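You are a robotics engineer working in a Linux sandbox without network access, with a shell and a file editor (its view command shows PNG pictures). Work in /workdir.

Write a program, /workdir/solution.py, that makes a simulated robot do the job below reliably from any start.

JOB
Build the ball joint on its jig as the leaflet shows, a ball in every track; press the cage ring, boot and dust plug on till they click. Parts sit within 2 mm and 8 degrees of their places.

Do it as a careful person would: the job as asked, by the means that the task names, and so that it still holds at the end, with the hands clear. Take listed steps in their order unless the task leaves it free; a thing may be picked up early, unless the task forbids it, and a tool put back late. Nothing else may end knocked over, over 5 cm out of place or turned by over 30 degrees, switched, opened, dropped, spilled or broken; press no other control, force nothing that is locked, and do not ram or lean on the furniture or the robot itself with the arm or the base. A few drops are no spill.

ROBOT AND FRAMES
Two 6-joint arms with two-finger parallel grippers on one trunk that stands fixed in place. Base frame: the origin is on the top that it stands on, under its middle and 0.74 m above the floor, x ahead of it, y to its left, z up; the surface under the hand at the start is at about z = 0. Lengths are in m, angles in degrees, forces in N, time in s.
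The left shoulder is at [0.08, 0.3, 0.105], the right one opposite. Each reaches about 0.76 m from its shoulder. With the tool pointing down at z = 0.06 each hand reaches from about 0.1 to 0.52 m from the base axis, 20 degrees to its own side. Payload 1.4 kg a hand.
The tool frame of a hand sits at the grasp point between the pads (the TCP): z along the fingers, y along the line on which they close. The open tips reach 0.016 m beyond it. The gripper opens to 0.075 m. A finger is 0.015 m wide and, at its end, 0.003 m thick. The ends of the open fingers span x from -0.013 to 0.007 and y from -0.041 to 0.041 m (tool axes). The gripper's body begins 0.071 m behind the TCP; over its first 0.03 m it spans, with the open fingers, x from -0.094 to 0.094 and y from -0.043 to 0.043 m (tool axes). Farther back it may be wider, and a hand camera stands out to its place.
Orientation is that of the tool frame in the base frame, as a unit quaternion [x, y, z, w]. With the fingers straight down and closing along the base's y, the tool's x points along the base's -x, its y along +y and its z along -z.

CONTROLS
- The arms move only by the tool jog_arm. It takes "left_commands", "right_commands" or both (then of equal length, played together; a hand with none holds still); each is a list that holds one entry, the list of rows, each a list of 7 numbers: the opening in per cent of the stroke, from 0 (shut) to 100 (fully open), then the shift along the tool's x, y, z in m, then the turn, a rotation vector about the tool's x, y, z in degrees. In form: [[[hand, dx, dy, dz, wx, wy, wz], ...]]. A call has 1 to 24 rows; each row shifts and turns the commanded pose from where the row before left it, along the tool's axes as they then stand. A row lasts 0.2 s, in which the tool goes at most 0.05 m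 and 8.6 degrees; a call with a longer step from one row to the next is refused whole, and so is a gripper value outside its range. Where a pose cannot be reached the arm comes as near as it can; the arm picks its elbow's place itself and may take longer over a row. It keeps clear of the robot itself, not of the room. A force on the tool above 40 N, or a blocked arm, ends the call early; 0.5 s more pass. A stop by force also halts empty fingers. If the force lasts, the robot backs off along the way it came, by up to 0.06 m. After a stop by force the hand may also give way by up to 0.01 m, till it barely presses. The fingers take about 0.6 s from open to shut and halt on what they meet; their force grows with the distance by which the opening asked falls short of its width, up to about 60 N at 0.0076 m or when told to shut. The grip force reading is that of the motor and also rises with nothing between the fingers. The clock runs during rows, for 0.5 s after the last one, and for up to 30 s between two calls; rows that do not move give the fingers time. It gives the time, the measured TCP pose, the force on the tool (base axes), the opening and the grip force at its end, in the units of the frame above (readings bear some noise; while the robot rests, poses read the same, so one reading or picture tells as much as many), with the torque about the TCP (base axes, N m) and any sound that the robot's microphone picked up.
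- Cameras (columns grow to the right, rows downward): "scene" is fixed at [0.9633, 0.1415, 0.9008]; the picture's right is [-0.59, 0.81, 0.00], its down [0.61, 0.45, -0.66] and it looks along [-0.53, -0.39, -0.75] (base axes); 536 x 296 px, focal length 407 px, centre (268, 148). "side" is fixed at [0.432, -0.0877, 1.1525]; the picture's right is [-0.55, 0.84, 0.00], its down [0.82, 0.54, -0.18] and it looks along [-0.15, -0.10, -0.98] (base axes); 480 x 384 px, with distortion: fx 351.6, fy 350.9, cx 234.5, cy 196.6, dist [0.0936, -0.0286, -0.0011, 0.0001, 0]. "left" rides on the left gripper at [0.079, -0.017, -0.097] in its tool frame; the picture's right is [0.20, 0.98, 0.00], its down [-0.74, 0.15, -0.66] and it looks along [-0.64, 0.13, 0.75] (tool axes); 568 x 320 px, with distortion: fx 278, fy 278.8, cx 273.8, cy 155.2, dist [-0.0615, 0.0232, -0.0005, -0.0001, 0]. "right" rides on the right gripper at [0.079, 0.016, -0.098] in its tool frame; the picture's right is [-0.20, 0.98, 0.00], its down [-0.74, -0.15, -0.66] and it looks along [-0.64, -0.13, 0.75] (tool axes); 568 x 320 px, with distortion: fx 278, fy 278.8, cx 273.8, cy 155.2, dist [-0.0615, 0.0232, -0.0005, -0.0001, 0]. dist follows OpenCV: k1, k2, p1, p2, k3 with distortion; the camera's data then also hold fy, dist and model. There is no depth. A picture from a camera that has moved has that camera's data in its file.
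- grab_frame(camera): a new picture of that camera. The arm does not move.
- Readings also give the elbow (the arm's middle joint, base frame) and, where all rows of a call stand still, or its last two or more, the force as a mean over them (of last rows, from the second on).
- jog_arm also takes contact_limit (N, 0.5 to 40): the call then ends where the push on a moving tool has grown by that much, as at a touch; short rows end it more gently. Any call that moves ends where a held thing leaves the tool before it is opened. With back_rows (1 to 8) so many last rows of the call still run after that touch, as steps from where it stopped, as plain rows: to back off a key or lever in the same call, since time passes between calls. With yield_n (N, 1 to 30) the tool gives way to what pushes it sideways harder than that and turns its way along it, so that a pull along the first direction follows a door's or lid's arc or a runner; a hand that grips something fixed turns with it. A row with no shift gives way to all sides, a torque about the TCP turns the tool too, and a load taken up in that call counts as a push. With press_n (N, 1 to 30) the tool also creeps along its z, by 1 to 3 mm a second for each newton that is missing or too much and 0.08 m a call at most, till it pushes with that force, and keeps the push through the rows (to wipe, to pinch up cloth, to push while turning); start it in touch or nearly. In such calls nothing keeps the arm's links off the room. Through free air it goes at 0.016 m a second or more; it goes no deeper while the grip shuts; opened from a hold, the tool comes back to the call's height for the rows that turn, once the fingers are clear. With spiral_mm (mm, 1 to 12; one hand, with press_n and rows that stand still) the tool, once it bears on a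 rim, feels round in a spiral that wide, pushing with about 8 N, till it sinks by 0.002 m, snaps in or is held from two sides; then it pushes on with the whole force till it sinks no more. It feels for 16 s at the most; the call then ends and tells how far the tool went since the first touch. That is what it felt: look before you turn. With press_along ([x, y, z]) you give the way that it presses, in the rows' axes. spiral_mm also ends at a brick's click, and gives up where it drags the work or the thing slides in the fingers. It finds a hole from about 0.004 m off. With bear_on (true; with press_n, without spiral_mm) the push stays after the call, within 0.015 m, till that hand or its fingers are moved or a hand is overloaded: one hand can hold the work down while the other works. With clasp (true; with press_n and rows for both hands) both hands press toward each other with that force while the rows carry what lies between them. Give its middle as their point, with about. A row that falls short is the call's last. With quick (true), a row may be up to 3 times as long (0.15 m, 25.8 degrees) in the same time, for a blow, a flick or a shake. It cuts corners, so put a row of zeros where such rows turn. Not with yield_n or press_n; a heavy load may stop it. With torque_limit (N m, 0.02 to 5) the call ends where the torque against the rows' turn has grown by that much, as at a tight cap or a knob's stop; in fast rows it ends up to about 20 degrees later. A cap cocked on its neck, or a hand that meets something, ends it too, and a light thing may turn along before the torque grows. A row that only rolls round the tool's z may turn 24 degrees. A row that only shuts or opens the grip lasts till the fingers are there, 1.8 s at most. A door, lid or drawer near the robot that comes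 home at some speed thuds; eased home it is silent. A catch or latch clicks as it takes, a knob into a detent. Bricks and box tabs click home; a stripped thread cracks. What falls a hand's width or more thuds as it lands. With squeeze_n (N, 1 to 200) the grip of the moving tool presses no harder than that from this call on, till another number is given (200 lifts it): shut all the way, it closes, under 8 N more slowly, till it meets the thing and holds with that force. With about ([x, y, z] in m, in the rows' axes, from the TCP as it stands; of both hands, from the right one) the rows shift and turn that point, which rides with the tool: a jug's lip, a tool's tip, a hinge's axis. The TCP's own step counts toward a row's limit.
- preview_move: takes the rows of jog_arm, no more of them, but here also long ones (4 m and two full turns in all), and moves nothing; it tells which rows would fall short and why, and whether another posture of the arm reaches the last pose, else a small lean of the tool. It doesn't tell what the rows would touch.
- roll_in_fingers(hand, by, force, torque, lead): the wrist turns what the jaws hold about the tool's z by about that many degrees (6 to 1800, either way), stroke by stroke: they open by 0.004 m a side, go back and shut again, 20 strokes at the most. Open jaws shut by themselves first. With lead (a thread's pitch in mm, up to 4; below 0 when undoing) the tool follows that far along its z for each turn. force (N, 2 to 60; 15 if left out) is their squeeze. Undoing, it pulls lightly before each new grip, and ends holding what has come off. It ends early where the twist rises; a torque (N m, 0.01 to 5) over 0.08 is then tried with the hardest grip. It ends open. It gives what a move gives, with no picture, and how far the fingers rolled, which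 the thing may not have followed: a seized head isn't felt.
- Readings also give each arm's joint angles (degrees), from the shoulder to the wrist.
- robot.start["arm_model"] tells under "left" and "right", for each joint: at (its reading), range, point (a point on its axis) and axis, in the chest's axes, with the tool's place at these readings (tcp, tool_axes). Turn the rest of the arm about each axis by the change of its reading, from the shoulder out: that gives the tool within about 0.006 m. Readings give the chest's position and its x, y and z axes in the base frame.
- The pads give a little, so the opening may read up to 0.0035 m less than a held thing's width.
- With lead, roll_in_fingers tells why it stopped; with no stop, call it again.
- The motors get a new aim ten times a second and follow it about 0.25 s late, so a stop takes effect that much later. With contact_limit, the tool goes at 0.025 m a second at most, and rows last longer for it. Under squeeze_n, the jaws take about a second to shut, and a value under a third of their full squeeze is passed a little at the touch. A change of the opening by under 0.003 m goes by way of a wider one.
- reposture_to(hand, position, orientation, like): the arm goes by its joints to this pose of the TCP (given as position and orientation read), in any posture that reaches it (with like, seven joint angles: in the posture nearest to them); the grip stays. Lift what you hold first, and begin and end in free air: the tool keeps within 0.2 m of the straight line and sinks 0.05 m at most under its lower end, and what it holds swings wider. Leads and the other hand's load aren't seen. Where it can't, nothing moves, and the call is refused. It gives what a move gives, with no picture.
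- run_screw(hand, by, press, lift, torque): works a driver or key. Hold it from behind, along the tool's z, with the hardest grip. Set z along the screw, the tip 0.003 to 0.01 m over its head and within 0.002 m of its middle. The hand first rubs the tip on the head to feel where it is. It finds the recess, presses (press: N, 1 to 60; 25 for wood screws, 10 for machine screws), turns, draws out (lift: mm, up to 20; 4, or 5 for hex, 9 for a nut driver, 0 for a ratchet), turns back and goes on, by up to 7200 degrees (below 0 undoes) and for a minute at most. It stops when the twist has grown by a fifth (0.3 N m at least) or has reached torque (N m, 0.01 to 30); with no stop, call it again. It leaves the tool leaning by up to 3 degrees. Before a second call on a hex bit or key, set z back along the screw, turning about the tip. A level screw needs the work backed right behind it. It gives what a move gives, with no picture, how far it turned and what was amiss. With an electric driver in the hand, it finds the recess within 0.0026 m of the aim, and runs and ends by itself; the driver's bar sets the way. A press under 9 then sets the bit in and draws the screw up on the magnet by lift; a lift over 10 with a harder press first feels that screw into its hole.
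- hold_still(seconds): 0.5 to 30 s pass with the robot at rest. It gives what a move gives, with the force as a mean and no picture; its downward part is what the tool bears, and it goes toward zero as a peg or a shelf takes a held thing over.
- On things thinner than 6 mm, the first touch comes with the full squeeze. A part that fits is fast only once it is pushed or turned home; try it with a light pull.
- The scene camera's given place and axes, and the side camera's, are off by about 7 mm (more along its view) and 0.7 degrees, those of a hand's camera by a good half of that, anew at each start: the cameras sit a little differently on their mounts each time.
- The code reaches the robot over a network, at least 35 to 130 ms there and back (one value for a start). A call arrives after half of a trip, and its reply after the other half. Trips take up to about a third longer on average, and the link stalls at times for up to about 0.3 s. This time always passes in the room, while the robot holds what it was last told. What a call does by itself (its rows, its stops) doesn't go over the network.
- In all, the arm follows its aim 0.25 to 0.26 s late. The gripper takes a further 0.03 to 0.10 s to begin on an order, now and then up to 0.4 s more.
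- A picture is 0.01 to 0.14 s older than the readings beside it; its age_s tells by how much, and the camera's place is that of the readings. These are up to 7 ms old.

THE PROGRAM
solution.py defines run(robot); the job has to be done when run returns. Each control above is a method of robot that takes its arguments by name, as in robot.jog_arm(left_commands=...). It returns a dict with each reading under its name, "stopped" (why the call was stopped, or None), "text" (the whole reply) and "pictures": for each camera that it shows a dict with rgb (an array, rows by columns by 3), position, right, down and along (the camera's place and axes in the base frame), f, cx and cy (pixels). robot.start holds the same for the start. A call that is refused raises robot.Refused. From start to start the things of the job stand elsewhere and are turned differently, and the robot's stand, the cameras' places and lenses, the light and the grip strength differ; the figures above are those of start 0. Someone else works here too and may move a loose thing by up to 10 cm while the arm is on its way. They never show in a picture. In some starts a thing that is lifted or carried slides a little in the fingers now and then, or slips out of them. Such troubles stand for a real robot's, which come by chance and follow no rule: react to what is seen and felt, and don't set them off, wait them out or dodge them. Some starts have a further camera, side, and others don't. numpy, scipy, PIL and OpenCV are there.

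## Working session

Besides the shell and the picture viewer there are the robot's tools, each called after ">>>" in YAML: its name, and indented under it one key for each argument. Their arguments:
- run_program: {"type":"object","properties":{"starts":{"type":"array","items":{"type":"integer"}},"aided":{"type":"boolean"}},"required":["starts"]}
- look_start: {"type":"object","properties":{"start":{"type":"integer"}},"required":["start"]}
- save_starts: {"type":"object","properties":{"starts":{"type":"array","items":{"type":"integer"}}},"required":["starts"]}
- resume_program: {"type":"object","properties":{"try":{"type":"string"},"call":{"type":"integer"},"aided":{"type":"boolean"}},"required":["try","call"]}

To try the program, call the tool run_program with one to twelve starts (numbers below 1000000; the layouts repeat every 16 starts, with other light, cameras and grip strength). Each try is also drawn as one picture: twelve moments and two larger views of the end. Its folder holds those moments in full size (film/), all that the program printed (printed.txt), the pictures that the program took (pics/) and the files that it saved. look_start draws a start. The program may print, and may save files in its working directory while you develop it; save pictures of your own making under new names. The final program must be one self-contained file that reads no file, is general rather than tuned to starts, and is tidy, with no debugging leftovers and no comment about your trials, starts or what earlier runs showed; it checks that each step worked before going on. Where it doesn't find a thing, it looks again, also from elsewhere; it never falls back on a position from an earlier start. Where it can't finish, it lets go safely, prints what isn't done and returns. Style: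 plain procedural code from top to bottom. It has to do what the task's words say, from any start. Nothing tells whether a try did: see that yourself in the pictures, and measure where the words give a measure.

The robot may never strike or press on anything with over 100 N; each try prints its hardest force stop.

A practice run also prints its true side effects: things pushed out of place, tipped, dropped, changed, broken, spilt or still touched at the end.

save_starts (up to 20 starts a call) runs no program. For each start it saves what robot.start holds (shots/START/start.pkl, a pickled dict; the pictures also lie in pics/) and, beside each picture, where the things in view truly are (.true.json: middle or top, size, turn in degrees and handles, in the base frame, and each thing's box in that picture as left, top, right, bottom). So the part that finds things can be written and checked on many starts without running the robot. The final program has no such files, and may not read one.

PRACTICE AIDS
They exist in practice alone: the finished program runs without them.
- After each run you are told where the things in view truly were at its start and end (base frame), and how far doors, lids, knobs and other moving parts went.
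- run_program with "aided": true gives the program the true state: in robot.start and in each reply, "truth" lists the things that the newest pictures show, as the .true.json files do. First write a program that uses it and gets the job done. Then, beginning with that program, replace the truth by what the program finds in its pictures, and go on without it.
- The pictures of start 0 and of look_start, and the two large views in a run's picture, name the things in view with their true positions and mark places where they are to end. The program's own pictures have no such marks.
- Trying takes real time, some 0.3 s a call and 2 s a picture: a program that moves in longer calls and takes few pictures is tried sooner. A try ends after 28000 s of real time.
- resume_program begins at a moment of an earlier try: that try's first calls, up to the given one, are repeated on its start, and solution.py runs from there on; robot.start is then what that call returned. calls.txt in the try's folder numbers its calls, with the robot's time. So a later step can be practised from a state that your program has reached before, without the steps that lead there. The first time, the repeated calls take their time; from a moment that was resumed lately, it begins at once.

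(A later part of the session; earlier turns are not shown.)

```bash
cd /workdir && cat src/p08*.py src/p09*.py
```

```text
# ---------------------------------------------------------------- finding the jig

NEARLY_SHUT = 0.003
JIG_FLOOR = spread(0.15, 0.12)


def bird_view(view, image, corner, size, z, cell):
    """An image of the view as seen from above at the height z; rows run along x, columns along y."""
    x, y = np.meshgrid(corner[0] + np.arange(size[0]) * cell, corner[1] + np.arange(size[1]) * cell, indexing="ij")
    return sample(image, project(view, np.dstack([x, y, np.full(x.shape, z)])))


def peaks(scores, count, apart):
    """Cells of the highest local maxima."""
    cells = np.argwhere((scores == ndimage.maximum_filter(scores, apart)) & (scores > 0))
    return cells[np.argsort(-scores[tuple(cells.T)])[:count]]


def blue_plates(views):
    """Poses, up to a quarter turn, at which the views show something like the jig's blue plate; best first."""
    corner, cell, seen = np.array([-0.3, -0.7]), 0.004, 0
    for view in views:
        red, green, blue = cv2.split(view["rgb"].astype(np.float32))
        seen = seen + bird_view(view, np.float32((blue > 1.35 * red) & (blue > 1.1 * green) & (blue > 45)), corner, (300, 350), 0.01, cell)
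    x, y = np.meshgrid(*[np.arange(-28, 29) * cell] * 2, indexing="ij")
    angles, scores = np.arange(0, 90, 5) * DEG, []
    for a in angles:
        edge = np.maximum(abs(x * np.cos(a) + y * np.sin(a)), abs(y * np.cos(a) - x * np.sin(a)))
        plate, middle, round_it = (edge < 0.059) & (np.hypot(x, y) > 0.043), np.hypot(x, y) < 0.03, (edge > 0.064) & (edge < 0.085)
        scores.append(cv2.filter2D(seen, -1, np.float32(plate / plate.sum() - 0.7 * middle / middle.sum() - round_it / round_it.sum())))
    best, which = np.max(scores, 0), np.argmax(scores, 0)
    poses = [shift(*(corner + found * cell)) @ turn("z", angles[which[tuple(found)]])
             for found in peaks(best, 4, 61) if best[tuple(found)] > 0.12]
    return [pose for pose in poses if min(np.linalg.norm(pose[:3, 3] - shoulder(hand)) for hand in SIDE) < 0.6]


def label_contrast(view, pose):
    """How much less blue the plate is where its label belongs than on the opposite side."""
    strip = np.array([(x, y, 10) for x in (-52, -50, -48) for y in range(-26, 27, 4)]) * MM
    shares = []
    for points in (apply(pose, strip), apply(pose, strip * [-1, 1, 1])):
        points = points[in_sight(view, points, [{"kind": "jig", "pose": pose}])]
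        red, _, blue = sample(view["rgb"], project(view, points)).astype(float).T
        shares.append(np.mean(blue > 1.35 * red + 8) if len(points) > 8 else 0.5)
    return shares[1] - shares[0]


def refresh(job):
    """Bring the things' poses up to date; they are kept relative to the jig, or to the tool that holds them."""
    for thing in job["things"]:
        thing["pose"] = true_tool(job, thing["hand"]) @ thing["in_tool"] if thing["place"] == "hand" else jig_pose(job) @ thing["from_jig"]


def set_pose(job, thing, pose):
    thing.update(pose=pose, from_jig=inverse(jig_pose(job)) @ pose)
    return thing


def sightings(job, hand, postures, points):
    """Which points each posture's camera has in its picture beside the shut fingers, their distances and steepness."""
    cameras = tool_pose(hand, postures) @ mount(job, hand)
    offsets = points - cameras[:, None, :3, 3]
    lens = job[hand]["lens"]
    pixels = project(lens, offsets @ cameras[:, :3, :3])
    distances = np.linalg.norm(offsets, axis=2)
    seen = in_picture(lens, pixels, 16) & (sample(lens["blind"], pixels, cv2.INTER_NEAREST) == 0)
    return seen, distances, -offsets[..., 2] / distances


def go_to_best(job, hand, postures, merits, tries=25):
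    """Move to the best of the postures that is free and can be reached."""
    order = np.argsort(-merits)[:400]
    order = order[merits[order] > 0]
    if len(order):
        free = gaps(job, hand, postures[order], job[hand]["opening"], job[hand]["held"]).min(1) > MARGIN
        for index in order[free][:tries]:
            if travel(job, hand, postures[index], effort=20):
                return True
    return False


def jig_merits(job, hand, postures, pose):
    """How well each posture shows a jig at this pose."""
    marks = np.array([(x, y, 10) for x in (-62, 0, 62) for y in (-62, 0, 62)] + [(0, 0, 50)]) * MM
    seen, distances, steepness = sightings(job, hand, postures, apply(pose, marks))
    return seen.mean(1) ** 4 * np.minimum(steepness[:, 4], 0.8) / np.maximum(distances[:, 4], 0.2)


def check_jig(job, hand, view=None, variants=None):
    """Correct the readings by the jig, with what is mounted on it, in a picture."""
    view = look(job, hand) if view is None else view
    refresh(job)
    jig, relative = job["things"][0], seen_by(job, hand, lambda state: jig_pose(job, state))
    mounted = [thing for thing in job["things"][1:] if thing["place"] == "jig"]
    others = [thing for thing in job["things"] if thing["place"] != "jig"]
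    fit = locate(view, jig, uncertainty(job, relative) + JIG_FLOOR, others, mounted, variants)
    note(job, "jig", view, fit)
    if fit is None or fit["points"] < 25 or fit["score"] < (0.5 if fit["points"] >= 60 else 0.6):
        return False
    learn(job, view, fit, relative, JIG_FLOOR)
    refresh(job)
    return True


def recognise_jig(job, hand):
    """Look for the jig in a new picture of this hand and take its place into the filter."""
    view, best = look(job, hand), (0.0, None)
    for rough in blue_plates([view]):
        for quarter in turn("z", np.arange(2) * np.pi / 2):
            fit = locate(view, {"kind": "jig", "pose": rough @ quarter}, spread((5, 5, 10), (3, 3, 4)), variants=list(turn("z", np.arange(-6, 7, 3) * DEG)))
            if fit is not None and fit["score"] > 0.58 and fit["points"] > 200:
                contrast = label_contrast(view, fit["pose"])
                note(job, "recognise %.2f" % contrast, view, fit)
                if abs(contrast) > 0.3 and fit["score"] + abs(contrast) > best[0]:
                    best = fit["score"] + abs(contrast), fit["pose"] @ turn("z", np.pi * (contrast < 0))
    if best[1] is None:
        return False
    job["state"][JIG_PLACE] = best[1][0, 3], best[1][1, 3], yaw_of(best[1])
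    job["things"] = [{"kind": "jig", "place": "jig", "from_jig": np.eye(4)}]
    return check_jig(job, hand, view, list(turn("z", np.arange(-4, 5, 2) * DEG)))


def wake(job, hand):
    """Get an arm ready for use: find its camera's mount and shut the fingers, so that they hide little."""
    arm = job[hand]
    if "bank" in arm:
        return
    set_grip(job, hand, STROKE)
    if not any(learn_mount(job, hand) for _ in range(2)):
        print("the %s camera did not find its fingers; going on with its nominal place" % hand)
    set_grip(job, hand, NEARLY_SHUT)
    view = look(job, hand)
    arm["lens"] = dict(view, camera=np.eye(4), blind=cv2.dilate(np.uint8(view["fingers"]), np.ones((15, 15))))
    arm["bank"] = posture_bank(job, hand)
    arm["novelty"] = np.ones(len(arm["bank"]))


def tucked_postures(job, hand):
    """Postures drawn in toward the shoulder along the arm's present bearing, which are safe before anything is known."""
    now = true_tool(job, hand)[:3, 3]
    bearing, poses = np.arctan2(*(now - shoulder(hand))[1::-1]), []
    for radius in (0.14, 0.17, 0.2, 0.24):
        for heading in np.arange(-110, 111, 10) * DEG:
            for pitch in np.arange(-30, 21, 10) * DEG:
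                place = shoulder(hand)[:2] + radius * np.array([np.cos(bearing), np.sin(bearing)])
                poses.append(shift(*place, 0.16) @ pointing(bearing + heading, pitch))
    postures = joints_for(hand, np.array(poses))
    return postures[(joint_room(postures) > 5 * DEG) & (postures[:, 1] > -35 * DEG)]


def find_jig(job):
    """Find the jig roughly with the fixed cameras, then closely with a hand; else look all round with both."""
    robot = job["robot"]
    fixed = [name for name in robot.start["pictures"] if name not in SIDE]
    pictures = [robot.start["pictures"][name] for name in fixed]
    for attempt in range(3):
        places = blue_plates([make_view(picture) for picture in pictures])
        if attempt:
            places += [shift(x, y) for x, y in ((0.3, 0.0), (0.28, 0.25), (0.28, -0.25), (0.45, 0.12), (0.45, -0.12))]
        for place in places:
            hands = sorted(SIDE, key=lambda hand: np.linalg.norm(place[:3, 3] - shoulder(hand)))
            for hand in hands[:1 + min(attempt, 1)]:
                wake(job, hand)
                postures = tucked_postures(job, hand)
                merits = jig_merits(job, hand, postures, place) * job["dice"].uniform(1, 1 + attempt, len(postures))
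                if go_to_best(job, hand, postures, merits + 1e-6) and recognise_jig(job, hand):
                    return hand
        pictures = [robot.grab_frame(camera=name)["pictures"][name] for name in fixed]
    raise Trouble("the jig was not found")


def posture_distances(postures, joints):
    return np.linalg.norm((postures - joints) * [1, 1, 1, 1, 1, 0.6], axis=1)


def calibrate(job, hand, count=5):
    """Look at the jig from postures that differ much, till the arm's errors are known; gives the views."""
    wake(job, hand)
    arm, views, looked_from = job[hand], [], []
    for _ in range(2 * count):
        novelty = np.ones(len(arm["bank"]))
        for earlier in looked_from:
            novelty = np.minimum(novelty, posture_distances(arm["bank"], earlier) / 1.5)
        if not go_to_best(job, hand, arm["bank"], novelty * np.sqrt(jig_merits(job, hand, arm["bank"], jig_pose(job)))):
            break
        looked_from.append(true_joints(job, hand))
        view = look(job, hand)
        if check_jig(job, hand, view, list(turn("z", np.arange(-6, 7, 3) * DEG)) if len(views) < 2 else None):
            views.append((view, inverse(jig_pose(job))))
        if len(views) == count:
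            break
    if len(views) < 2:
        raise Trouble("the %s camera could not make out the jig" % hand)
    arm["calibrated"] = True
    return [dict(view, camera=jig_pose(job) @ to_jig @ view["camera"], tool=jig_pose(job) @ to_jig @ view["tool"]) for view, to_jig in views]


def jig_views(job, hand):
    """Views of the jig, each corrected by it: first from where the hand is, then from other places."""
    bank, novelty = job[hand]["bank"], 1.0
    steep = sightings(job, hand, bank, apply(jig_pose(job), [[0, 0, RACE_TOP]]))[2][:, 0] ** 6
    for moves in range(4):
        if moves and not go_to_best(job, hand, bank, novelty * steep * jig_merits(job, hand, bank, jig_pose(job))):
            return
        novelty = np.minimum(novelty, posture_distances(bank, true_joints(job, hand)))
        view = look(job, hand)
        check_jig(job, hand, view)
        yield view


def note(job, what, view, fit):
    if "note" in job:
        job["note"](what, view, fit)


# ---------------------------------------------------------------- telling things from the bench

def hues(view):
    """Per pixel: how green, how blue against red, and how bright it is, on a log scale."""
    red, green, blue = cv2.split(np.log(cv2.GaussianBlur(view["rgb"].astype(np.float32), (0, 0), 1.3) + 4))
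    return np.dstack([green - (red + blue) / 2, blue - red, green])


def mark_bare(job, view):
    """Mark the pixels that show bare bench, by the hue that prevails in front of the jig."""
    view["hues"] = hues(view)
    pixels = project(view, job["front spots"])
    pixels = pixels[in_picture(view, pixels)]
    samples = job[view["hand"]].setdefault("bench samples", [])
    samples += list(sample(view["hues"], pixels[sample(np.uint8(view["fingers"]), pixels) == 0]))
    table = np.array(samples[-1500:]).reshape(-1, 3)
    bench = np.median(table, 0)
    for reach in (3, 1.5, 1):
        bench = np.median(table[np.linalg.norm((table - bench)[:, :2] / [0.015, 0.03], axis=1) < reach + 1], 0)
    view["hues"] -= np.float32(bench)
    calm = cv2.GaussianBlur(view["energy"], (0, 0), 1.0) < 30
    view["bare"] = (np.linalg.norm(view["hues"][..., :2] / [0.018, 0.04], axis=2) < 1) & (view["hues"][..., 2] > -0.8) & calm & ~view["fingers"]


def chart_view(job, view):
    """Enter the bare bench of a view in the chart; behind the jig only where it is seen from the front."""
    chart, eye = job["chart"], view["camera"][:3, 3]
    offsets = chart["local"] - apply(inverse(jig_pose(job)), eye)
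    bare = cv2.erode(np.uint8(view["bare"]), np.ones((3, 3)), borderValue=0)
    frontal = (chart["local"][..., 0] < LEAFLET_LINE) | (offsets[..., 0] > 0.8 * abs(offsets[..., 1]))
    seen = sample(bare, project(view, apply(jig_pose(job), chart["local"])), cv2.INTER_NEAREST) > 0
    chart["bare"] |= seen & frontal & (np.linalg.norm(offsets, axis=2) < 0.6)


# ---------------------------------------------------------------- spotting parts
#
# A thing on the bench carries a merit, which tells how sure it is that the thing is there.

RIMS = {"outer race": [(39.75, 25.2), (39.75, 0)], "ball cage": [(27.85, 0), (23.7, 2.7)],
        "inner race": [(15.2, 32.5), (8.8, 32.5), (22.6, 19.4)], "cage ring": [(27.9, 10), (23.75, 10), (27.85, 0)],
        "boot": [(42.65, 0), (41.4, 8), (15.55, 68), (11.25, 68)], "dust plug": [(14.6, 10), (7.7, 28.4)]}
LEAST_SCORE = {"outer race": 0.5, "ball cage": 0.55, "inner race": 0.4, "cage ring": 0.62, "boot": 0.52, "dust plug": 0.5}
BALL, PLATE, WORKPLACE = 7.5 * MM, 10 * MM, 0.5


def rim_matches(view, kinds):
    """Places on the bench at which the picture shows circles like those of these kinds of part."""
    cell, layers, found = 0.002, {}, []
    corner = view["camera"][:2, 3] + view["camera"][:2, 2] * 0.3 - 0.45
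    image = np.dstack([view["tones"], view["energy"] / (view["energy"] + 16) * ~view["fingers"]])
    x, y = np.meshgrid(*[np.arange(-25, 26) * cell / MM] * 2, indexing="ij")
    waves = np.cos(2 * np.arctan2(y, x)), np.sin(2 * np.arctan2(y, x))
    for kind in kinds:
        total = 0
        for radius, z in RIMS[kind]:
            if z not in layers:
                flat = bird_view(view, image, corner, (450, 450), z * MM, cell)
                gx, gy = cv2.Sobel(flat[..., :3], -1, 0, 1), cv2.Sobel(flat[..., :3], -1, 1, 0)
                weight = flat[..., 3] / ((gx * gx + gy * gy).sum(2) + 1)
                layers[z] = (gx * gx - gy * gy).sum(2) * weight, 2 * (gx * gy).sum(2) * weight
            band = np.exp(-((np.hypot(x, y) - radius) / 1.8) ** 2)
            for layer, wave in zip(layers[z], waves):
                total = total + cv2.filter2D(layer, -1, np.float32(band * wave / band.sum())) / len(RIMS[kind])
        found += [(kind, corner + peak * cell) for peak in peaks(total, 3, 11) if total[tuple(peak)] > 0.15]
    return found


def part_merit(view, kind, fit):
    """Above 0 if a fit is good enough, and in the right colours, to be such a part."""
    if fit is None or fit["points"] < 45:
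        return -1.0
    green, blue, light = sample(view["hues"], project(view, apply(fit["pose"], fit["edges"][:, :3]))).T
    if kind == "dust plug":
        coloured = np.median(green) < -0.12
    elif kind == "boot":
        coloured = np.percentile(blue, 15) < -0.2 or np.median(light) < -0.6
    elif kind == "cage ring" or kind == "ball cage":
        coloured = np.median(green) > -0.12 and np.median(blue) < 0.15
    else:
        coloured = np.median(green) > -0.12 and abs(np.median(blue)) < 0.2
    return fit["score"] - LEAST_SCORE[kind] if coloured else -1.0


def ball_cues(view, middles, count=16):
    """What speaks for and against a ball with its middle at each point of a grid."""
    pixels, toward = np.float32(project(view, middles)), middles - view["camera"][:3, 3]
    across = np.cross(toward, [1e-6, 0, 1])
    right, up = (np.float32(project(view, middles + BALL * unit(axis)) - pixels) for axis in (across, np.cross(across, toward)))
    outward = [right * np.float32(np.cos(a)) + up * np.float32(np.sin(a)) for a in np.arange(count) * 2 * np.pi / count]

    def ring(image, size):
        return sum(sample(image, pixels + size * way) for way in outward) / len(outward)

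    outlined = 0
    for way, tangent in zip(outward, outward[count // 4:] + outward):
        u, v = np.moveaxis(tangent, -1, 0)
        outlined = outlined + (sample(view["grain"], pixels + way) * np.dstack([v * v - u * u, -2 * u * v])).sum(2) / (u * u + v * v + 1e-9)
    green, blue, light = cv2.split(view["hues"])
    bench, plate = np.exp(-(green / 0.03) ** 2 - (blue / 0.07) ** 2), np.clip((blue - 0.3) * 3, 0, 1)
    busy = view["energy"] / (view["energy"] + 30)
    return np.dstack([outlined / len(outward), ring(bench, 1.7), ring(plate, 1.7), ring(plate, 0.7), ring(busy, 0.55),
                      ring(np.clip((light - 0.25) * 5, 0, 1), 0.75), np.tanh(ring(light, 0.3)) ** 2, np.ones(pixels.shape[:2])])


def ball_odds(view, middles):
    """Log odds for a ball at each point of a grid."""
    return ball_cues(view, middles) @ [14.0, 7.0, 3.5, -15.0, 6.5, -6.5, -8.0, -13.5]


def spots_round(view, middle, reach, step=0.7 * MM):
    """A grid of places round a point, square to the line of sight."""
    steps = np.arange(-round(reach / step), round(reach / step) + 1) * step
    return middle + np.dstack(np.meshgrid(steps, steps)) @ np.linalg.svd([middle - view["camera"][:3, 3]])[2][1:]


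def centre_ball(job, view, rough):
    """The exact middle of a ball and how like one it looks: its outline is faint, but it is busy where it mirrors the room."""
    grid, toward = spots_round(view, rough, 16 * MM, 0.35 * MM), unit(view["camera"][:3, 3] - rough)
    offsets, inner = (grid[13:-13, 13:-13] - rough) / BALL, (slice(33, -33),) * 2
    facing = np.sqrt(np.clip(1 - (offsets ** 2).sum(2), 0, 1))
    room = 2 * facing * (offsets[..., 2] + facing * toward[2]) > toward[2] - 0.03
    rest = (np.linalg.norm(offsets, axis=2) < 1.5) & ~room
    parts = [thing for thing in mounted(job) if thing["kind"] != "ball" and over_plate(job, rough)]
    seen = np.float32(in_sight(view, (grid + BALL * toward).reshape(-1, 3), parts).reshape(grid.shape[:2]))
    busy = sample(view["energy"] / (view["energy"] + 60), project(view, grid)) * seen
    inside, outside = (cv2.filter2D(busy, -1, area / area.sum()) / np.maximum(cv2.filter2D(seen, -1, area / area.sum()), 0.7) for area in (room, rest))
    likeness = 1.6 * (inside - outside)[inner] + ball_cues(view, grid[inner], 40)[..., 0]
    return grid[inner].reshape(-1, 3)[likeness.argmax()], likeness.max()


def over_plate(job, points):
    return (abs(apply(inverse(jig_pose(job)), points)[..., :2]) < [0.064, 0.07]).all(-1)


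def spot_balls(job, view):
    """Places and log odds of what looks like a ball and is no other known thing."""
    height, width = view["rgb"].shape[:2]
    pixels, eye = np.dstack(np.meshgrid(np.arange(width), np.arange(height))), view["camera"][:3, 3]
    low, high = on_level(view, pixels, BALL), on_level(view, pixels, BALL + PLATE)
    middles = np.where(over_plate(job, high)[:, None], high, low).reshape(height, width, 3)
    usable = (np.linalg.norm(middles - eye, axis=2) < 0.55) & in_picture(view, pixels, 10)
    usable &= np.linalg.norm(middles - jig_pose(job)[:3, 3], axis=2) < WORKPLACE
    usable &= cv2.dilate(np.uint8(view["fingers"]), np.ones((9, 9))) == 0
    odds = ball_odds(view, middles)
    cells = tuple(peaks((odds + 2) * usable, 12, 13).T)
    points, odds = middles[cells], odds[cells]
    for thing in job["things"]:
        if thing["kind"] != "ball":
            size = 0.044 if thing["kind"] == "jig" else SHAPES[thing["kind"]]["radius"] + (thing["place"] == "bench") * 8 * MM
            apart = (np.linalg.norm((points - thing["pose"][:3, 3])[:, :2], axis=1) > size) & ~behind_thing(points, eye, thing)
            points, odds = points[apart], odds[apart]
    return zip(points, odds)


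def forget(job, thing):
    job["things"] = [other for other in job["things"] if other is not thing]


def on_bench(job, kind=None):
    return [thing for thing in job["things"] if thing["place"] == "bench" and kind in (None, thing["kind"])]


def near(job, pose, distance):
    return [thing for thing in on_bench(job) if np.linalg.norm((thing["pose"] - pose)[:2, 3]) < distance]


def on_leaflet(job, view, pose, radius):
    """Whether something seen behind the jig has no bare bench round it, and so is only a picture."""
    pixels = project(view, apply(pose, circle(radius / MM + 14, 0)[:, :3] * MM))
    return (inverse(jig_pose(job)) @ pose)[0, 3] > LEAFLET_LINE and sample(np.float32(view["bare"]), pixels).mean() < 0.25


def enter_parts(job, view):
    """Enter the parts that a view shows, and drop those whose place is bare. Of two in one place, the better fit stays."""
    for part in [part for part in on_bench(job) if part["kind"] != "ball"]:
        pixels = project(view, apply(part["pose"], SHAPES[part["kind"]]["edges"][:, :3]))
        if sample(np.float32(view["bare"]), pixels).mean() > 0.8:
            forget(job, part)
    used = [thing["kind"] for thing in job["things"] if thing["place"] != "bench"]
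    for kind, place in rim_matches(view, [kind for kind in RIMS if kind not in used]):
        pose = shift(*place)
        distance = np.linalg.norm(pose[:3, 3] - view["camera"][:3, 3])
        if distance > 0.6 or np.linalg.norm(place - jig_pose(job)[:2, 3]) > WORKPLACE:
            continue
        if over_plate(job, pose[:3, 3]) or on_leaflet(job, view, pose, SHAPES[kind]["radius"]):
            continue
        fit = locate(view, {"kind": kind, "pose": pose}, spread((3, 3, 3), (1, 1, 6)), job["things"][:1], variants=headings(kind, 10 * DEG))
        merit = part_merit(view, kind, fit)
        if merit > 0:
            merit *= min(1.0, fit["points"] / len(SHAPES[kind]["edges"]) * 2.5)
            rivals = near(job, fit["pose"], SHAPES[kind]["radius"] + 8 * MM)
            if all(rival["kind"] == "ball" or rival["score"] + rival["merit"] < fit["score"] + merit for rival in rivals):
                for rival in rivals:
                    forget(job, rival)
                part = {"kind": kind, "place": "bench", "merit": merit, "score": fit["score"]}
                job["things"].append(set_pose(job, part, upright(fit["pose"], 0.0)))


def enter_balls(job, view):
    """Enter the balls that a view shows, and doubt those that it should show and does not."""
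    eye, missed = view["camera"][:3, 3], on_bench(job, "ball")
    for middle, odds in spot_balls(job, view):
        pose, merit = shift(*middle) @ shift(z=-BALL), min(odds + 1.5, 5) / 20
        known = [ball for ball in near(job, pose, 0.02) if ball["kind"] == "ball"]
        merit -= 0.07 * sum(np.linalg.norm((jig_pose(job) @ decoy - pose)[:2, 3]) < 0.015 for decoy in job["decoys"])
        if not known and merit > 0 and not on_leaflet(job, view, pose, BALL):
            job["things"].append(set_pose(job, {"kind": "ball", "place": "bench", "merit": merit}, pose))
        elif known and any(known[0] is ball for ball in missed):
            if merit > 0.1:
                x, y, _ = (middle + known[0]["pose"][:3, 3]) / 2
                set_pose(job, known[0], shift(x, y, PLATE * over_plate(job, [x, y, 0])))
            known[0]["merit"] = min(known[0]["merit"] + merit, 0.5)
            missed = [ball for ball in missed if ball is not known[0]]
    for ball in missed:
        rim = ball["pose"][:3, 3] + np.array([(-14, 0, 8), (14, 0, 8), (0, -14, 8), (0, 14, 8)]) * MM
        if np.linalg.norm(rim[0] - eye) < 0.45 and in_sight(view, rim, [thing for thing in job["things"] if thing is not ball]).all():
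            ball["merit"] -= 0.1 if ball["merit"] < 0.3 or ball_odds(view, spots_round(view, rim.mean(0), 8 * MM)).max() < -5 else 0
        if ball["merit"] <= 0:
            forget(job, ball)


# ---------------------------------------------------------------- searching the bench

SURE = 0.12


def start_search(job):
    """Spots on the bench, each with the chance that a part lies there unseen."""
    x, y = (grid.ravel() for grid in np.meshgrid(np.arange(-0.4, 0.33, 0.03), np.arange(-0.6, 0.61, 0.03)))
    spots = apply(jig_pose(job), np.c_[x, y, 0 * x])
    within = (np.min([np.linalg.norm(spots - shoulder(hand), axis=1) for hand in SIDE], 0) < 0.72) & (np.hypot(x, y) < WORKPLACE)
    job["spots"], job["decoys"], job["searches"] = spots[within], [], 0
    job["front spots"] = spots[(abs(x + 0.04) < 0.2) & (abs(y) < 0.45) & (np.hypot(x, y) > 0.09)]
    job["doubt"] = job["usual"] = (np.exp(-(np.hypot(x, y) / 0.34) ** 2) * np.where((x > LEAFLET_LINE) | (x < -0.3), 0.4, 1))[within]


def insight(job, hand, postures):
    """The chance that each posture's picture reveals a ball on each spot."""
    seen, distances, steepness = sightings(job, hand, postures, job["spots"])
    return seen * np.interp(distances, [0.3, 0.45, 0.65], [0.85, 0.55, 0.0]) * np.interp(steepness, [0.25, 0.55], [0.3, 1])


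def observe(job, view):
    """Take in all that a view shows of the bench."""
    refresh(job)
    mark_bare(job, view)
    chart_view(job, view)
    enter_parts(job, view)
    enter_balls(job, view)
    chart_obstacles(job)
    shown = insight(job, view["hand"], view["joints"][None])[0] * in_sight(view, job["spots"] + [0, 0, BALL], standing(job))
    bare = sample(cv2.blur(np.float32(view["bare"]), (9, 9)), project(view, job["spots"]))
    job["doubt"] = job["doubt"] * (1 - shown * (0.3 + 0.7 * bare)) + 0.01 * job["usual"]
    job[view["hand"]]["novelty"] *= 1 - 0.8 * np.exp(-(posture_distances(job[view["hand"]]["bank"], view["joints"]) / 0.6) ** 2)
    note(job, "observe", view, None)


def make_ready(job, hand):
    """Correct an arm's readings before its first use, and take in what its camera saw meanwhile."""
    if "calibrated" not in job[hand]:
        for view in calibrate(job, hand):
            observe(job, view)


def park(job, hand):
    """Draw an arm in and up, away from the jig and from the other arm."""
    arm = job[hand]
    wake(job, hand)
    places = tool_pose(hand, arm["bank"])[:, :3, 3]
    away = np.minimum(np.linalg.norm(places - jig_pose(job)[:3, 3], axis=1), 0.32) + 0.5 * np.minimum(places[:, 1] * SIDE[hand], 0.45)
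    merits = 1 + away + np.minimum(places[:, 2], 0.15) - np.maximum(np.linalg.norm(places - shoulder(hand), axis=1), 0.22)
    arm["parked"] = go_to_best(job, hand, arm["bank"], merits - 0.02 * abs(arm["bank"] - true_joints(job, hand)).max(1))


def take_turn(job, hand, postures=None):
    """Make way for an arm: the other one is parked if it has been used or is near these postures."""
    other = OTHER[hand]
    in_the_way = postures is not None and gaps(job, hand, postures, STROKE)[:, OTHER_ARM].min() < 0.03
    if not job[other].get("parked") and (in_the_way or "calibrated" in job[other]):
        park(job, other)
    job[hand]["parked"] = False
    make_ready(job, hand)


def search_once(job, hands):
    """Look at the bench from where most is to be learnt."""
    choices = []
    job["searches"] += 1
    for hand in hands:
        wake(job, hand)
        bank = job[hand]["bank"]
        merits = insight(job, hand, bank) @ job["doubt"] * job[hand]["novelty"] / (1 + 0.08 * abs(bank - true_joints(job, hand)).max(1))
        merits *= np.linalg.norm((tool_pose(hand, bank) - jig_pose(job))[:, :2, 3], axis=1) < WORKPLACE - 0.05
        choices.append((merits.max() * (0.6 if job[hand]["parked"] or "calibrated" not in job[hand] else 1), hand, merits))
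    for _, hand, merits in sorted(choices, key=lambda choice: -choice[0]):
        take_turn(job, hand)
        set_grip(job, hand, NEARLY_SHUT)
        if go_to_best(job, hand, job[hand]["bank"], merits):
            observe(job, look(job, hand))
            return
    raise Trouble("no arm can get to a place to look from")


def suspect(job, place, reach):
    """Parts may lie unseen round a place."""
    job["doubt"] = job["doubt"] + 2 * np.exp(-(np.linalg.norm((job["spots"] - place)[:, :2], axis=1) / reach) ** 2)


def missing(job):
    """The kinds of which too few have been found."""
    sure = [thing["kind"] for thing in job["things"] if thing["place"] != "bench" or thing["merit"] > SURE * (thing["kind"] == "ball")]
    return [kind for kind in RIMS if kind not in sure] + ["ball"] * (6 - sure.count("ball"))
```

```bash
cd /workdir && cat src/p10*.py src/p11*.py
```

```text
# ---------------------------------------------------------------- choosing how to hold a part
#
# Per kind: height of the finger tips above the part's foot and width between the pads (mm),
# and the pitches of the tool that will do (degrees).

GRIPS = {"outer race": (10.0, 11.4, range(0, 41, 5)), "ball cage": (8.0, 55.7, range(-10, 46, 5)),
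         "inner race": (22.5, 30.3, range(-10, 46, 5)), "ball": (1.2, 15.0, range(-30, 46, 5)),
         "cage ring": (4.5, 55.2, range(-10, 46, 5)), "boot": (52.0, 31.2, range(-10, 51, 5)),
         "dust plug": (15.5, 14.8, range(-10, 46, 5))}
SPARE = 7 * MM


def grasps(kind):
    """Tool poses in a part's frame: (families, headings, 4, 4). A family differs only by the part's symmetry."""
    height, _, pitches = GRIPS[kind]
    depth = 0.45 * (SHAPES[kind]["height"] / MM - height)
    around = turn("z", np.pi / 2 + np.arange(0, 360, 60 if kind in ("outer race", "ball cage") else 15) * DEG)
    families = []
    for aside in (-33.8, 33.8) if kind == "outer race" else (0.0,):
        for pitch in np.array(pitches) * DEG:
            back = depth * (np.tan(min(41 * DEG - pitch, 50 * DEG)) - np.tan(pitch)) / 2
            tip = np.array([-back, aside, height + 6.6 * abs(np.sin(pitch))]) * MM
            families.append(around @ shift(*tip) @ pointing(0, pitch) @ shift(0.7 * MM, 0, -TIP))
    return np.array(families)


def open_width(kind):
    return GRIPS[kind][1] * MM + 2 * SPARE


def pose_costs(job, hand, poses, rise, opening, skip=(), wariness=1):
    """How awkward it is to come down to each tool pose from that far above; infinite where it cannot be done."""
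    flat = poses.reshape(-1, 4, 4)
    joints = joints_for(hand, np.array([shift(z=rise * part) @ flat for part in (0, 0.3, 1)]))
    room, costs = joint_room(joints).min(0), np.full(len(flat), np.inf)
    fine = room > 3 * DEG
    if fine.any():
        apart = np.array([gaps(job, hand, level[fine], opening, skip=skip) for level in joints])
        clutter, solid = apart[..., 0].min(0), apart[..., 3:].min((0, 2))
        reach = np.linalg.norm(flat[fine, :2, 3] - shoulder(hand)[:2], axis=1)
        costs[fine] = ((np.arccos(-flat[fine, 2, 2]) / (25 * DEG)) ** 2 + 6 * DEG / room[fine] + (reach / 0.45) ** 2
                       + np.clip((0.008 - clutter) / 0.01, 0, 3) + np.where(solid > -0.7 * MM, wariness * 3 * MM / (solid.clip(0) + 2 * MM), np.inf)
                       + 3 * (apart[..., LEAFLET_AND_WALL].min((0, 2)) < 0.02)
                       + np.clip((0.022 - apart[..., BODY].min((0, 2))) / 0.006, 0, 4) + 0.5 * (joints[0, fine, 5] / np.pi) ** 2)
    return costs.reshape(poses.shape[:-2])


def pick_rise(thing):
    """How far above its grasp the tool first stops to look."""
    foot, kind = thing["pose"][2, 3], thing["kind"]
    return max(SHAPES[kind]["height"] + 0.02, CLUTTER + 0.015 - foot) - GRIPS[kind][0] * MM


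def pick_costs(job, hand, thing):
    return pose_costs(job, hand, thing["pose"] @ grasps(thing["kind"]), pick_rise(thing), open_width(thing["kind"]), [thing], 3)


# ---------------------------------------------------------------- where parts go
#
# Per kind, heights of the part's foot on the jig (mm): where it sits, where it begins to meet
# the work, and where it passes over it.

HEIGHTS = {"outer race": (20.0, 25.0, 58.0), "ball cage": (25.0, 45.8, 58.0), "inner race": (25.0, 49.0, 58.0),
           "ball": (28.0, 45.8, 68.0), "cage ring": (44.0, 45.8, 68.0), "boot": (39.3, 49.5, 70.0),
           "dust plug": (98.5, 109.0, 120.0)}
TRACK_RADIUS, RACE_TOP = 27.5 * MM, 45.8 * MM


def mounted(job, kind=None):
    return [thing for thing in job["things"] if thing["place"] == "jig" and kind in (None, thing["kind"])]


def free_seats(job, kind):
    """Where such a part's foot belongs, relative to the jig, at the height 0."""
    base = upright(mounted(job, "outer race")[0]["from_jig"], 0.0) if mounted(job, "outer race") else np.eye(4)
    if kind == "ball":
        seats = base @ turn("z", (np.arange(6) + 0.5) * SIXTH) @ shift(TRACK_RADIUS)
        return [seat for seat in seats if all(np.linalg.norm((ball["from_jig"] - seat)[:2, 3]) > 0.01 for ball in mounted(job, "ball"))]
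    if kind == "dust plug":
        return [upright(mounted(job, "boot")[0]["from_jig"], 0.0)]
    return [np.eye(4) if kind == "inner race" else base]


def tip_height(kind, poses):
    """Height of the lowest corner of the finger tips round such a part, at these tool poses."""
    corners = np.array([(x, y * GRIPS[kind][1] / 2, TIP / MM, 1 / MM) for x in (-7.3, 6) for y in (-1, 1)]) * MM
    return (poses[..., 2, :] @ corners.T).min(-1)


def release_height(kind, holds):
    """How low the part's foot gets before the finger tips, at these tool poses in its frame, come near the outer race."""
    return np.maximum(HEIGHTS[kind][0] * MM, (RACE_TOP + 1.2 * MM - tip_height(kind, holds)) * (kind != "outer race"))


def seat_costs(job, hand, kind, seat, holds):
    """Costs of letting a part go over a seat, for tool poses given in the part's frame."""
    poses, loose = jig_pose(job) @ seat @ holds, release_height(kind, holds)
    poses[..., 2, 3] += loose
    return pose_costs(job, hand, poses, HEIGHTS[kind][2] * MM - loose.min(), GRIPS[kind][1] * MM + 6 * MM)


def family_costs(kind, costs):
    """The cost of each family of grasps at its best heading; a ball can be turned any way in the air."""
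    return np.full(len(costs), costs.min()) if kind == "ball" else costs.min(1)


def hand_costs(job, hand):
    """It takes time to bring the other arm into play."""
    return 2.0 if "calibrated" not in job[hand] else 0.7 if job[hand].get("parked") else 0.0


def to_jig_costs(job, hand, kind):
    return np.min([family_costs(kind, seat_costs(job, hand, kind, seat, grasps(kind))) for seat in free_seats(job, kind)], 0)


def free_spots(job, kind):
    """Poses on bare bench with room all round for such a part."""
    room = job["chart"]["distances"][..., 0][chart_cells(job, job["spots"])]
    for thing in standing(job):
        room = np.minimum(room, np.linalg.norm(job["spots"] - thing["pose"][:3, 3], axis=1) - SHAPES[thing["kind"]]["radius"])
    return [shift(*spot) for spot in job["spots"][room > SHAPES[kind]["radius"] + 0.03]]


def plan_move(job, thing, aside=False):
    """The hand and grasp with which to take a thing, and a spot on the bench if it must change hands or grasp there."""
    kind, plans = thing["kind"], []
    taking = {hand: pick_costs(job, hand, thing) + hand_costs(job, hand) for hand in SIDE}
    onward = {hand: to_jig_costs(job, hand, kind) for hand in SIDE}

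    def consider(hand, costs, spot=None):
        best = np.unravel_index(costs.argmin(), costs.shape)
        plans.append((costs[best], hand, grasps(kind)[best], spot))

    for hand in SIDE:
        consider(hand, taking[hand] + onward[hand][:, None] + (np.inf if aside else 0))
    if min(plan[0] for plan in plans) > 16:
        for hand in [hand for hand in SIDE if np.isfinite(taking[hand]).any()]:
            for second in [second for second in SIDE if np.isfinite(onward[second]).any()]:
                def stretch(spot):
                    reaches = [np.linalg.norm(spot[:2, 3] - shoulder(side)[:2]) - 0.3 for side in (hand, second)]
                    return np.dot(reaches, reaches) + 0.1 * np.sum((spot - jig_pose(job))[:2, 3] ** 2)
                for spot in sorted(free_spots(job, kind), key=stretch)[:4]:
                    there = {side: pick_costs(job, side, dict(thing, pose=spot)) for side in (hand, second)}
                    later = (there[second] + onward[second][:, None]).min() + 3
                    consider(hand, taking[hand] + family_costs(kind, there[hand])[:, None] + later, spot)
    best = min(plans, key=lambda plan: plan[0])
    return best[1:] if np.isfinite(best[0]) else None


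# ---------------------------------------------------------------- taking a part

MOST_SEARCHES = 36  # looks over the bench for any one part
BALL_SQUEEZE = 15.0  # N; a ball that is caught askew would shoot away from a harder grip


def others_than(job, thing):
    return [other for other in job["things"] if other is not thing and other.get("merit", 1) > SURE * (other["kind"] == "ball")]


def place_ball(job, ball, foot, sureness):
    """Put a ball where it best suits its lines of sight, the later ones counting more, and a height for its foot."""
    eyes, ways = np.array(ball["sights"]).transpose(1, 0, 2)
    across = (np.eye(3) - ways[:, :, None] * ways[:, None]) * 0.7 ** np.arange(len(ways))[::-1, None, None]
    rows, targets = np.vstack([*across, [0, 0, sureness]]), np.r_[(across @ eyes[..., None]).ravel(), (foot + BALL) * sureness]
    set_pose(job, ball, shift(*np.linalg.lstsq(rows, targets, rcond=None)[0]) @ shift(z=-BALL))
    ball["foot"] = foot, sureness


def relocate_ball(job, view, ball, reach):
    """Find a ball near where it is thought to be."""
    around = spots_round(view, apply(ball["pose"], [0, 0, BALL]), reach)
    odds, eye, close = ball_odds(view, around), view["camera"][:3, 3], reach < 0.01
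    middle, likeness = centre_ball(job, view, around.reshape(-1, 3)[odds.argmax()])
    note(job, "ball %.1f" % odds.max(), view, {"pose": shift(*middle) @ shift(z=-BALL), "score": likeness, "points": 0})
    if likeness < 0.75 or odds.max() + 8 * likeness < (3 if close else 5):
        return False
    if not close:
        ball.update(sights=[], foot=(PLATE * over_plate(job, on_level(view, project(view, middle), BALL + PLATE)[0]), 0.2))
    ball["sights"].append((eye, unit(middle - eye)))
    place_ball(job, ball, *ball["foot"])
    note(job, "   ball at %s" % (ball["pose"][:3, 3] / MM), None, None)
    return True


def relocate(job, view, thing, reach):
    """Find a thing anew within that reach of its place, and correct the arm's height by it."""
    refresh(job)
    mark_bare(job, view)
    kind, others = thing["kind"], others_than(job, thing)
    if kind == "ball":
        return relocate_ball(job, view, thing, reach)
    perched = over_plate(job, thing["pose"][:3, 3])
    if perched:
        check_jig(job, view["hand"], view)
    variants, lean = headings(kind, 7.5 * DEG) if reach > 8 * MM else None, 3 if perched else 0.7
    fit = locate(view, thing, spread((reach / MM / 2.5, reach / MM / 2.5, 3), (lean, lean, 4)), others, variants=variants)
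    note(job, kind, view, fit)
    if part_merit(view, kind, fit) <= 0:
        return False
    if perched:
        set_pose(job, thing, fit["pose"])
        return True
    in_camera, level = inverse(view["camera"]) @ fit["pose"], upright(fit["pose"], 0.0)
    learn(job, view, fit, seen_by(job, view["hand"], lambda state: level), spread((40, 40, 0.6), (0.5, 0.5, 30)))
    refresh(job)
    fit = locate(view, dict(thing, pose=upright(view["camera"] @ in_camera, 0.0)), spread((1.5, 1.5, 0.3), (0.15, 0.15, 2)), others)
    if fit is None:
        return False
    set_pose(job, thing, upright(fit["pose"], 0.0) if SHAPES[kind]["period"] else shift(*fit["pose"][:2, 3]) @ turn("z", yaw_of(thing["pose"])))
    return True


def go_straight(job, hand, pose, pace, push=None):
    path = straight_path(hand, true_tool(job, hand), pose)
    if joint_room(path).min() < 0:
        raise Mishap("a pose is out of the %s arm's reach" % hand)
    follow(job, hand, path, pace, push)
    refresh(job)


def lift(job, hand, rise):
    """Lift the tool straight up by that much; from where the arm's reach ends it also draws inward."""
    start = true_tool(job, hand)
    path = straight_path(hand, start, shift(z=rise) @ start)
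    within = np.cumprod(joint_room(path) > 0.5 * DEG) > 0
    path = np.vstack([true_joints(job, hand), path[within]])
    if not within.all():
        path = filled([*path, raised(hand, path[-1], start[2, 3] + rise)])
    if rise > 0:
        with suppress(OutOfReach):
            follow(job, hand, path[1:], SLOW)
    refresh(job)


def lift_clear(job, hand):
    """Lift the fingers, or what they hold, above whatever may stand round them."""
    refresh(job)
    thing, tool = job[hand]["held"], true_tool(job, hand)
    lowest = tool[2, 3] - TIP if thing is None else thing["pose"][2, 3]
    work = max(part["pose"][2, 3] + SHAPES[part["kind"]]["height"] for part in mounted(job))
    lift(job, hand, (work if over_plate(job, tool[:3, 3]) else CLUTTER) + MARGIN - lowest)


def holds(job, hand, kind, give=4.0):
    """Whether the fingers stand as far apart as that part is wide, less what the pads give (mm)."""
    return -give < job[hand]["opening"] / MM - GRIPS[kind][1] < 2.5


def check_held(job, hand, view):
    """Find how a held part sits in the fingers. A ball's outline is too faint for that; its width must do."""
    thing = job[hand]["held"]
    refresh(job)
    if not holds(job, hand, thing["kind"]):
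        raise Mishap("the %s is not between the fingers" % thing["kind"])
    if thing["kind"] == "ball":
        note(job, "held ball", view, {"pose": thing["pose"], "edges": seen_edges(view, thing), "score": 0, "points": 0})
        return
    to_thing = adjoint(inverse(thing["in_tool"]) @ shift(z=TIP / 2))
    for size in (1, 3):
        doubt = to_thing @ spread((1.5 * size, 0.3, 1.5 * size), (0.4 * size, 1.5 * size, 1.5 * size)) @ to_thing.T
        fit = locate(view, thing, doubt)
        note(job, "held " + thing["kind"], view, fit)
        if fit is not None and fit["score"] > LEAST_SCORE[thing["kind"]] - 0.05:
            thing["in_tool"] = inverse(view["tool"]) @ fit["pose"]
            refresh(job)
            return
    raise Mishap("the %s cannot be made out in the fingers" % thing["kind"])


def find_anew(job, hand, thing, reach):
    """Look at a thing once more. If it is gone from its place, the bench round there has to be searched."""
    view = look(job, hand)
    if not relocate(job, view, thing, reach):
        forget(job, thing)
        job["decoys"].append(thing["from_jig"])
        observe(job, view)
        suspect(job, thing["pose"][:3, 3], 0.1)
        raise Mishap("the %s is not where it was seen" % thing["kind"])
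    chart_view(job, view)
    chart_obstacles(job)


def on_plate(job):
    return [ball for ball in on_bench(job, "ball") if ball["merit"] > SURE and over_plate(job, ball["pose"][:3, 3])]


def choose_thing(job, kind, aside):
    """The surest thing of a kind that can be taken, and the plan for it; the bench is searched till there is one."""
    for searches in range(MOST_SEARCHES + 1):
        least = (0.2 if kind == "ball" else 0.06) / (1 + searches // 4)
        sure = on_plate(job) if aside else [thing for thing in on_bench(job, kind) if thing["merit"] > least]
        for thing in sorted(sure, key=lambda thing: np.linalg.norm(thing["from_jig"][:2, 3]) * (kind == "ball") - 3 * min(thing["merit"], 0.3)):
            plan = plan_move(job, thing, aside)
            if plan is not None:
                return thing, plan
            suspect(job, thing["pose"][:3, 3], 0.08 / (1 + searches))
            thing["merit"] -= 0.04
            if thing["merit"] <= 0:
                forget(job, thing)
        if aside and (searches > 2 or not sure) or job["searches"] > MOST_SEARCHES:
            break
        search_once(job, SIDE if searches > 2 else [hand for hand in SIDE if "calibrated" in job[hand]])
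    raise Trouble("no %s was found within reach" % kind)


def approach(job, kind, aside):
    """Bring an open hand above a part and see it there. Gives the part and the plan for it."""
    for _ in range(12):
        thing, (hand, grasp, spot) = choose_thing(job, kind, aside)
        planned = thing["from_jig"]
        if "calibrated" not in job[hand]:
            take_turn(job, hand, joints_for(hand, thing["pose"] @ grasp)[None])
            continue
        pose = thing["pose"] @ grasp
        above, down = joints_for(hand, np.array([shift(*(np.r_[-pose[:2, 2], 1] * pick_rise(thing))) @ pose, pose]))
        take_turn(job, hand, np.array([above, down]))
        set_grip(job, hand, open_width(kind))
        if joint_room(above) < 0 or not travel(job, hand, above, onward=[down]):
            bar(job, hand, joints_for(hand, shift(z=pick_rise(thing)) @ pose))
            continue
        find_anew(job, hand, thing, 0.022)
        moved = inverse(planned) @ thing["from_jig"]
        if np.linalg.norm(moved[:3, 3]) < 0.014 and abs(yaw_of(moved)) < 12 * DEG:
            return thing, hand, grasp, spot
    raise Mishap("the hand cannot get to the %s" % kind)


def feel_for_foot(job, hand, ball):
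    """Lower the fingers round a ball till they touch what it lies on, for a picture does not tell how far down that is."""
    start = true_tool(job, hand)
    step = max(4 * MM, np.linalg.norm((start[:3, 3] - shoulder(hand))[:2]) * 0.8 * DEG)
    path = joints_for(hand, np.array([shift(z=-drop) @ start for drop in np.arange(1, 12) * step]))
    heights = [start[2, 3]]
    follow(job, hand, path[:1], SLOW, push=0)
    for onward in np.diff(path[joint_room(path) > 0], axis=0):
        heights.append(true_tool(job, hand)[2, 3])
        note(job, "   touch step %.1f of %.1f tips %.1f" % ((heights[-2] - heights[-1]) / MM, step / MM, tip_height("ball", true_tool(job, hand)) / MM), None, None)
        if len(heights) > 2 and heights[-2] - heights[-1] < 0.35 * step and heights[-3] - heights[-1] < step:
            break
        send_commands(job, hand, [[job[hand]["command"] + onward]], SLOW)
    foot = tip_height("ball", true_tool(job, hand))
    if foot > PLATE + 6 * MM and over_plate(job, ball["pose"][:3, 3]):
        bar(job, hand, true_joints(job, hand))
        raise Mishap("the fingers came down on the jig beside the ball")
    place_ball(job, ball, foot, 1.0)
    lift(job, hand, step)


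def straddle(job, hand, thing, grasp):
    """Lower the open fingers round a part, looking on the way."""
    kind, hover = thing["kind"], 2.5 * MM * (thing["kind"] == "ball")

    def over(height):
        return shift(z=height) @ thing["pose"] @ grasp
    go_straight(job, hand, over(max(SHAPES[kind]["height"] + 5 * MM - GRIPS[kind][0] * MM, 0.015)), GENTLE)
    find_anew(job, hand, thing, 7 * MM)
    if kind == "ball":
        settle(job, hand, over(0.015), 3 * MM, 2)
        feel_for_foot(job, hand, thing)
    go_straight(job, hand, over(hover), SLOW, push=0)
    short = (true_tool(job, hand) - over(hover))[2, 3]
    find_anew(job, hand, thing, 4 * MM)
    if min(short, (true_tool(job, hand) - over(hover))[2, 3]) > 6 * MM:
        raise Mishap("the fingers did not get down round the %s" % kind)
    settle(job, hand, over(hover), 1.3 * MM, 3)
    if kind == "ball":
        go_straight(job, hand, over(0.0), SLOW, push=1.5)


def take(job, kind, aside=False):
    """Take a part up. Gives the hand, and a spot on the bench if the part must be passed on there."""
    thing, hand, grasp, spot = approach(job, kind, aside)
    first_seen = thing["pose"]
    straddle(job, hand, thing, grasp)
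    set_grip(job, hand, 0.0, BALL_SQUEEZE if kind == "ball" else 200.0)
    note(job, "   shut on %s %.1f tips %.1f" % (kind, job[hand]["opening"] / MM, (tip_height(kind, true_tool(job, hand)) - thing["pose"][2, 3]) / MM), None, None)
    if not holds(job, hand, kind, 2.7 if kind == "ball" else 4.0):
        set_grip(job, hand, open_width(kind))
        set_pose(job, thing, first_seen)["merit"] /= 2
        raise Mishap("the fingers missed the %s" % kind)
    in_tool, measured = inverse(grasp), inverse(true_tool(job, hand)) @ thing["pose"]
    in_tool[[0, 2], 3] = measured[[0, 2], 3]
    for double in near(job, thing["pose"], 0.03 if kind == "ball" else np.inf):
        if double is not thing and double["kind"] == kind:
            forget(job, double)
    thing.update(place="hand", hand=hand, in_tool=in_tool, borne=True)
    job[hand]["held"] = thing
    lift(job, hand, 0.015)
    check_held(job, hand, look(job, hand))
    lift_clear(job, hand)
    return hand, spot
```

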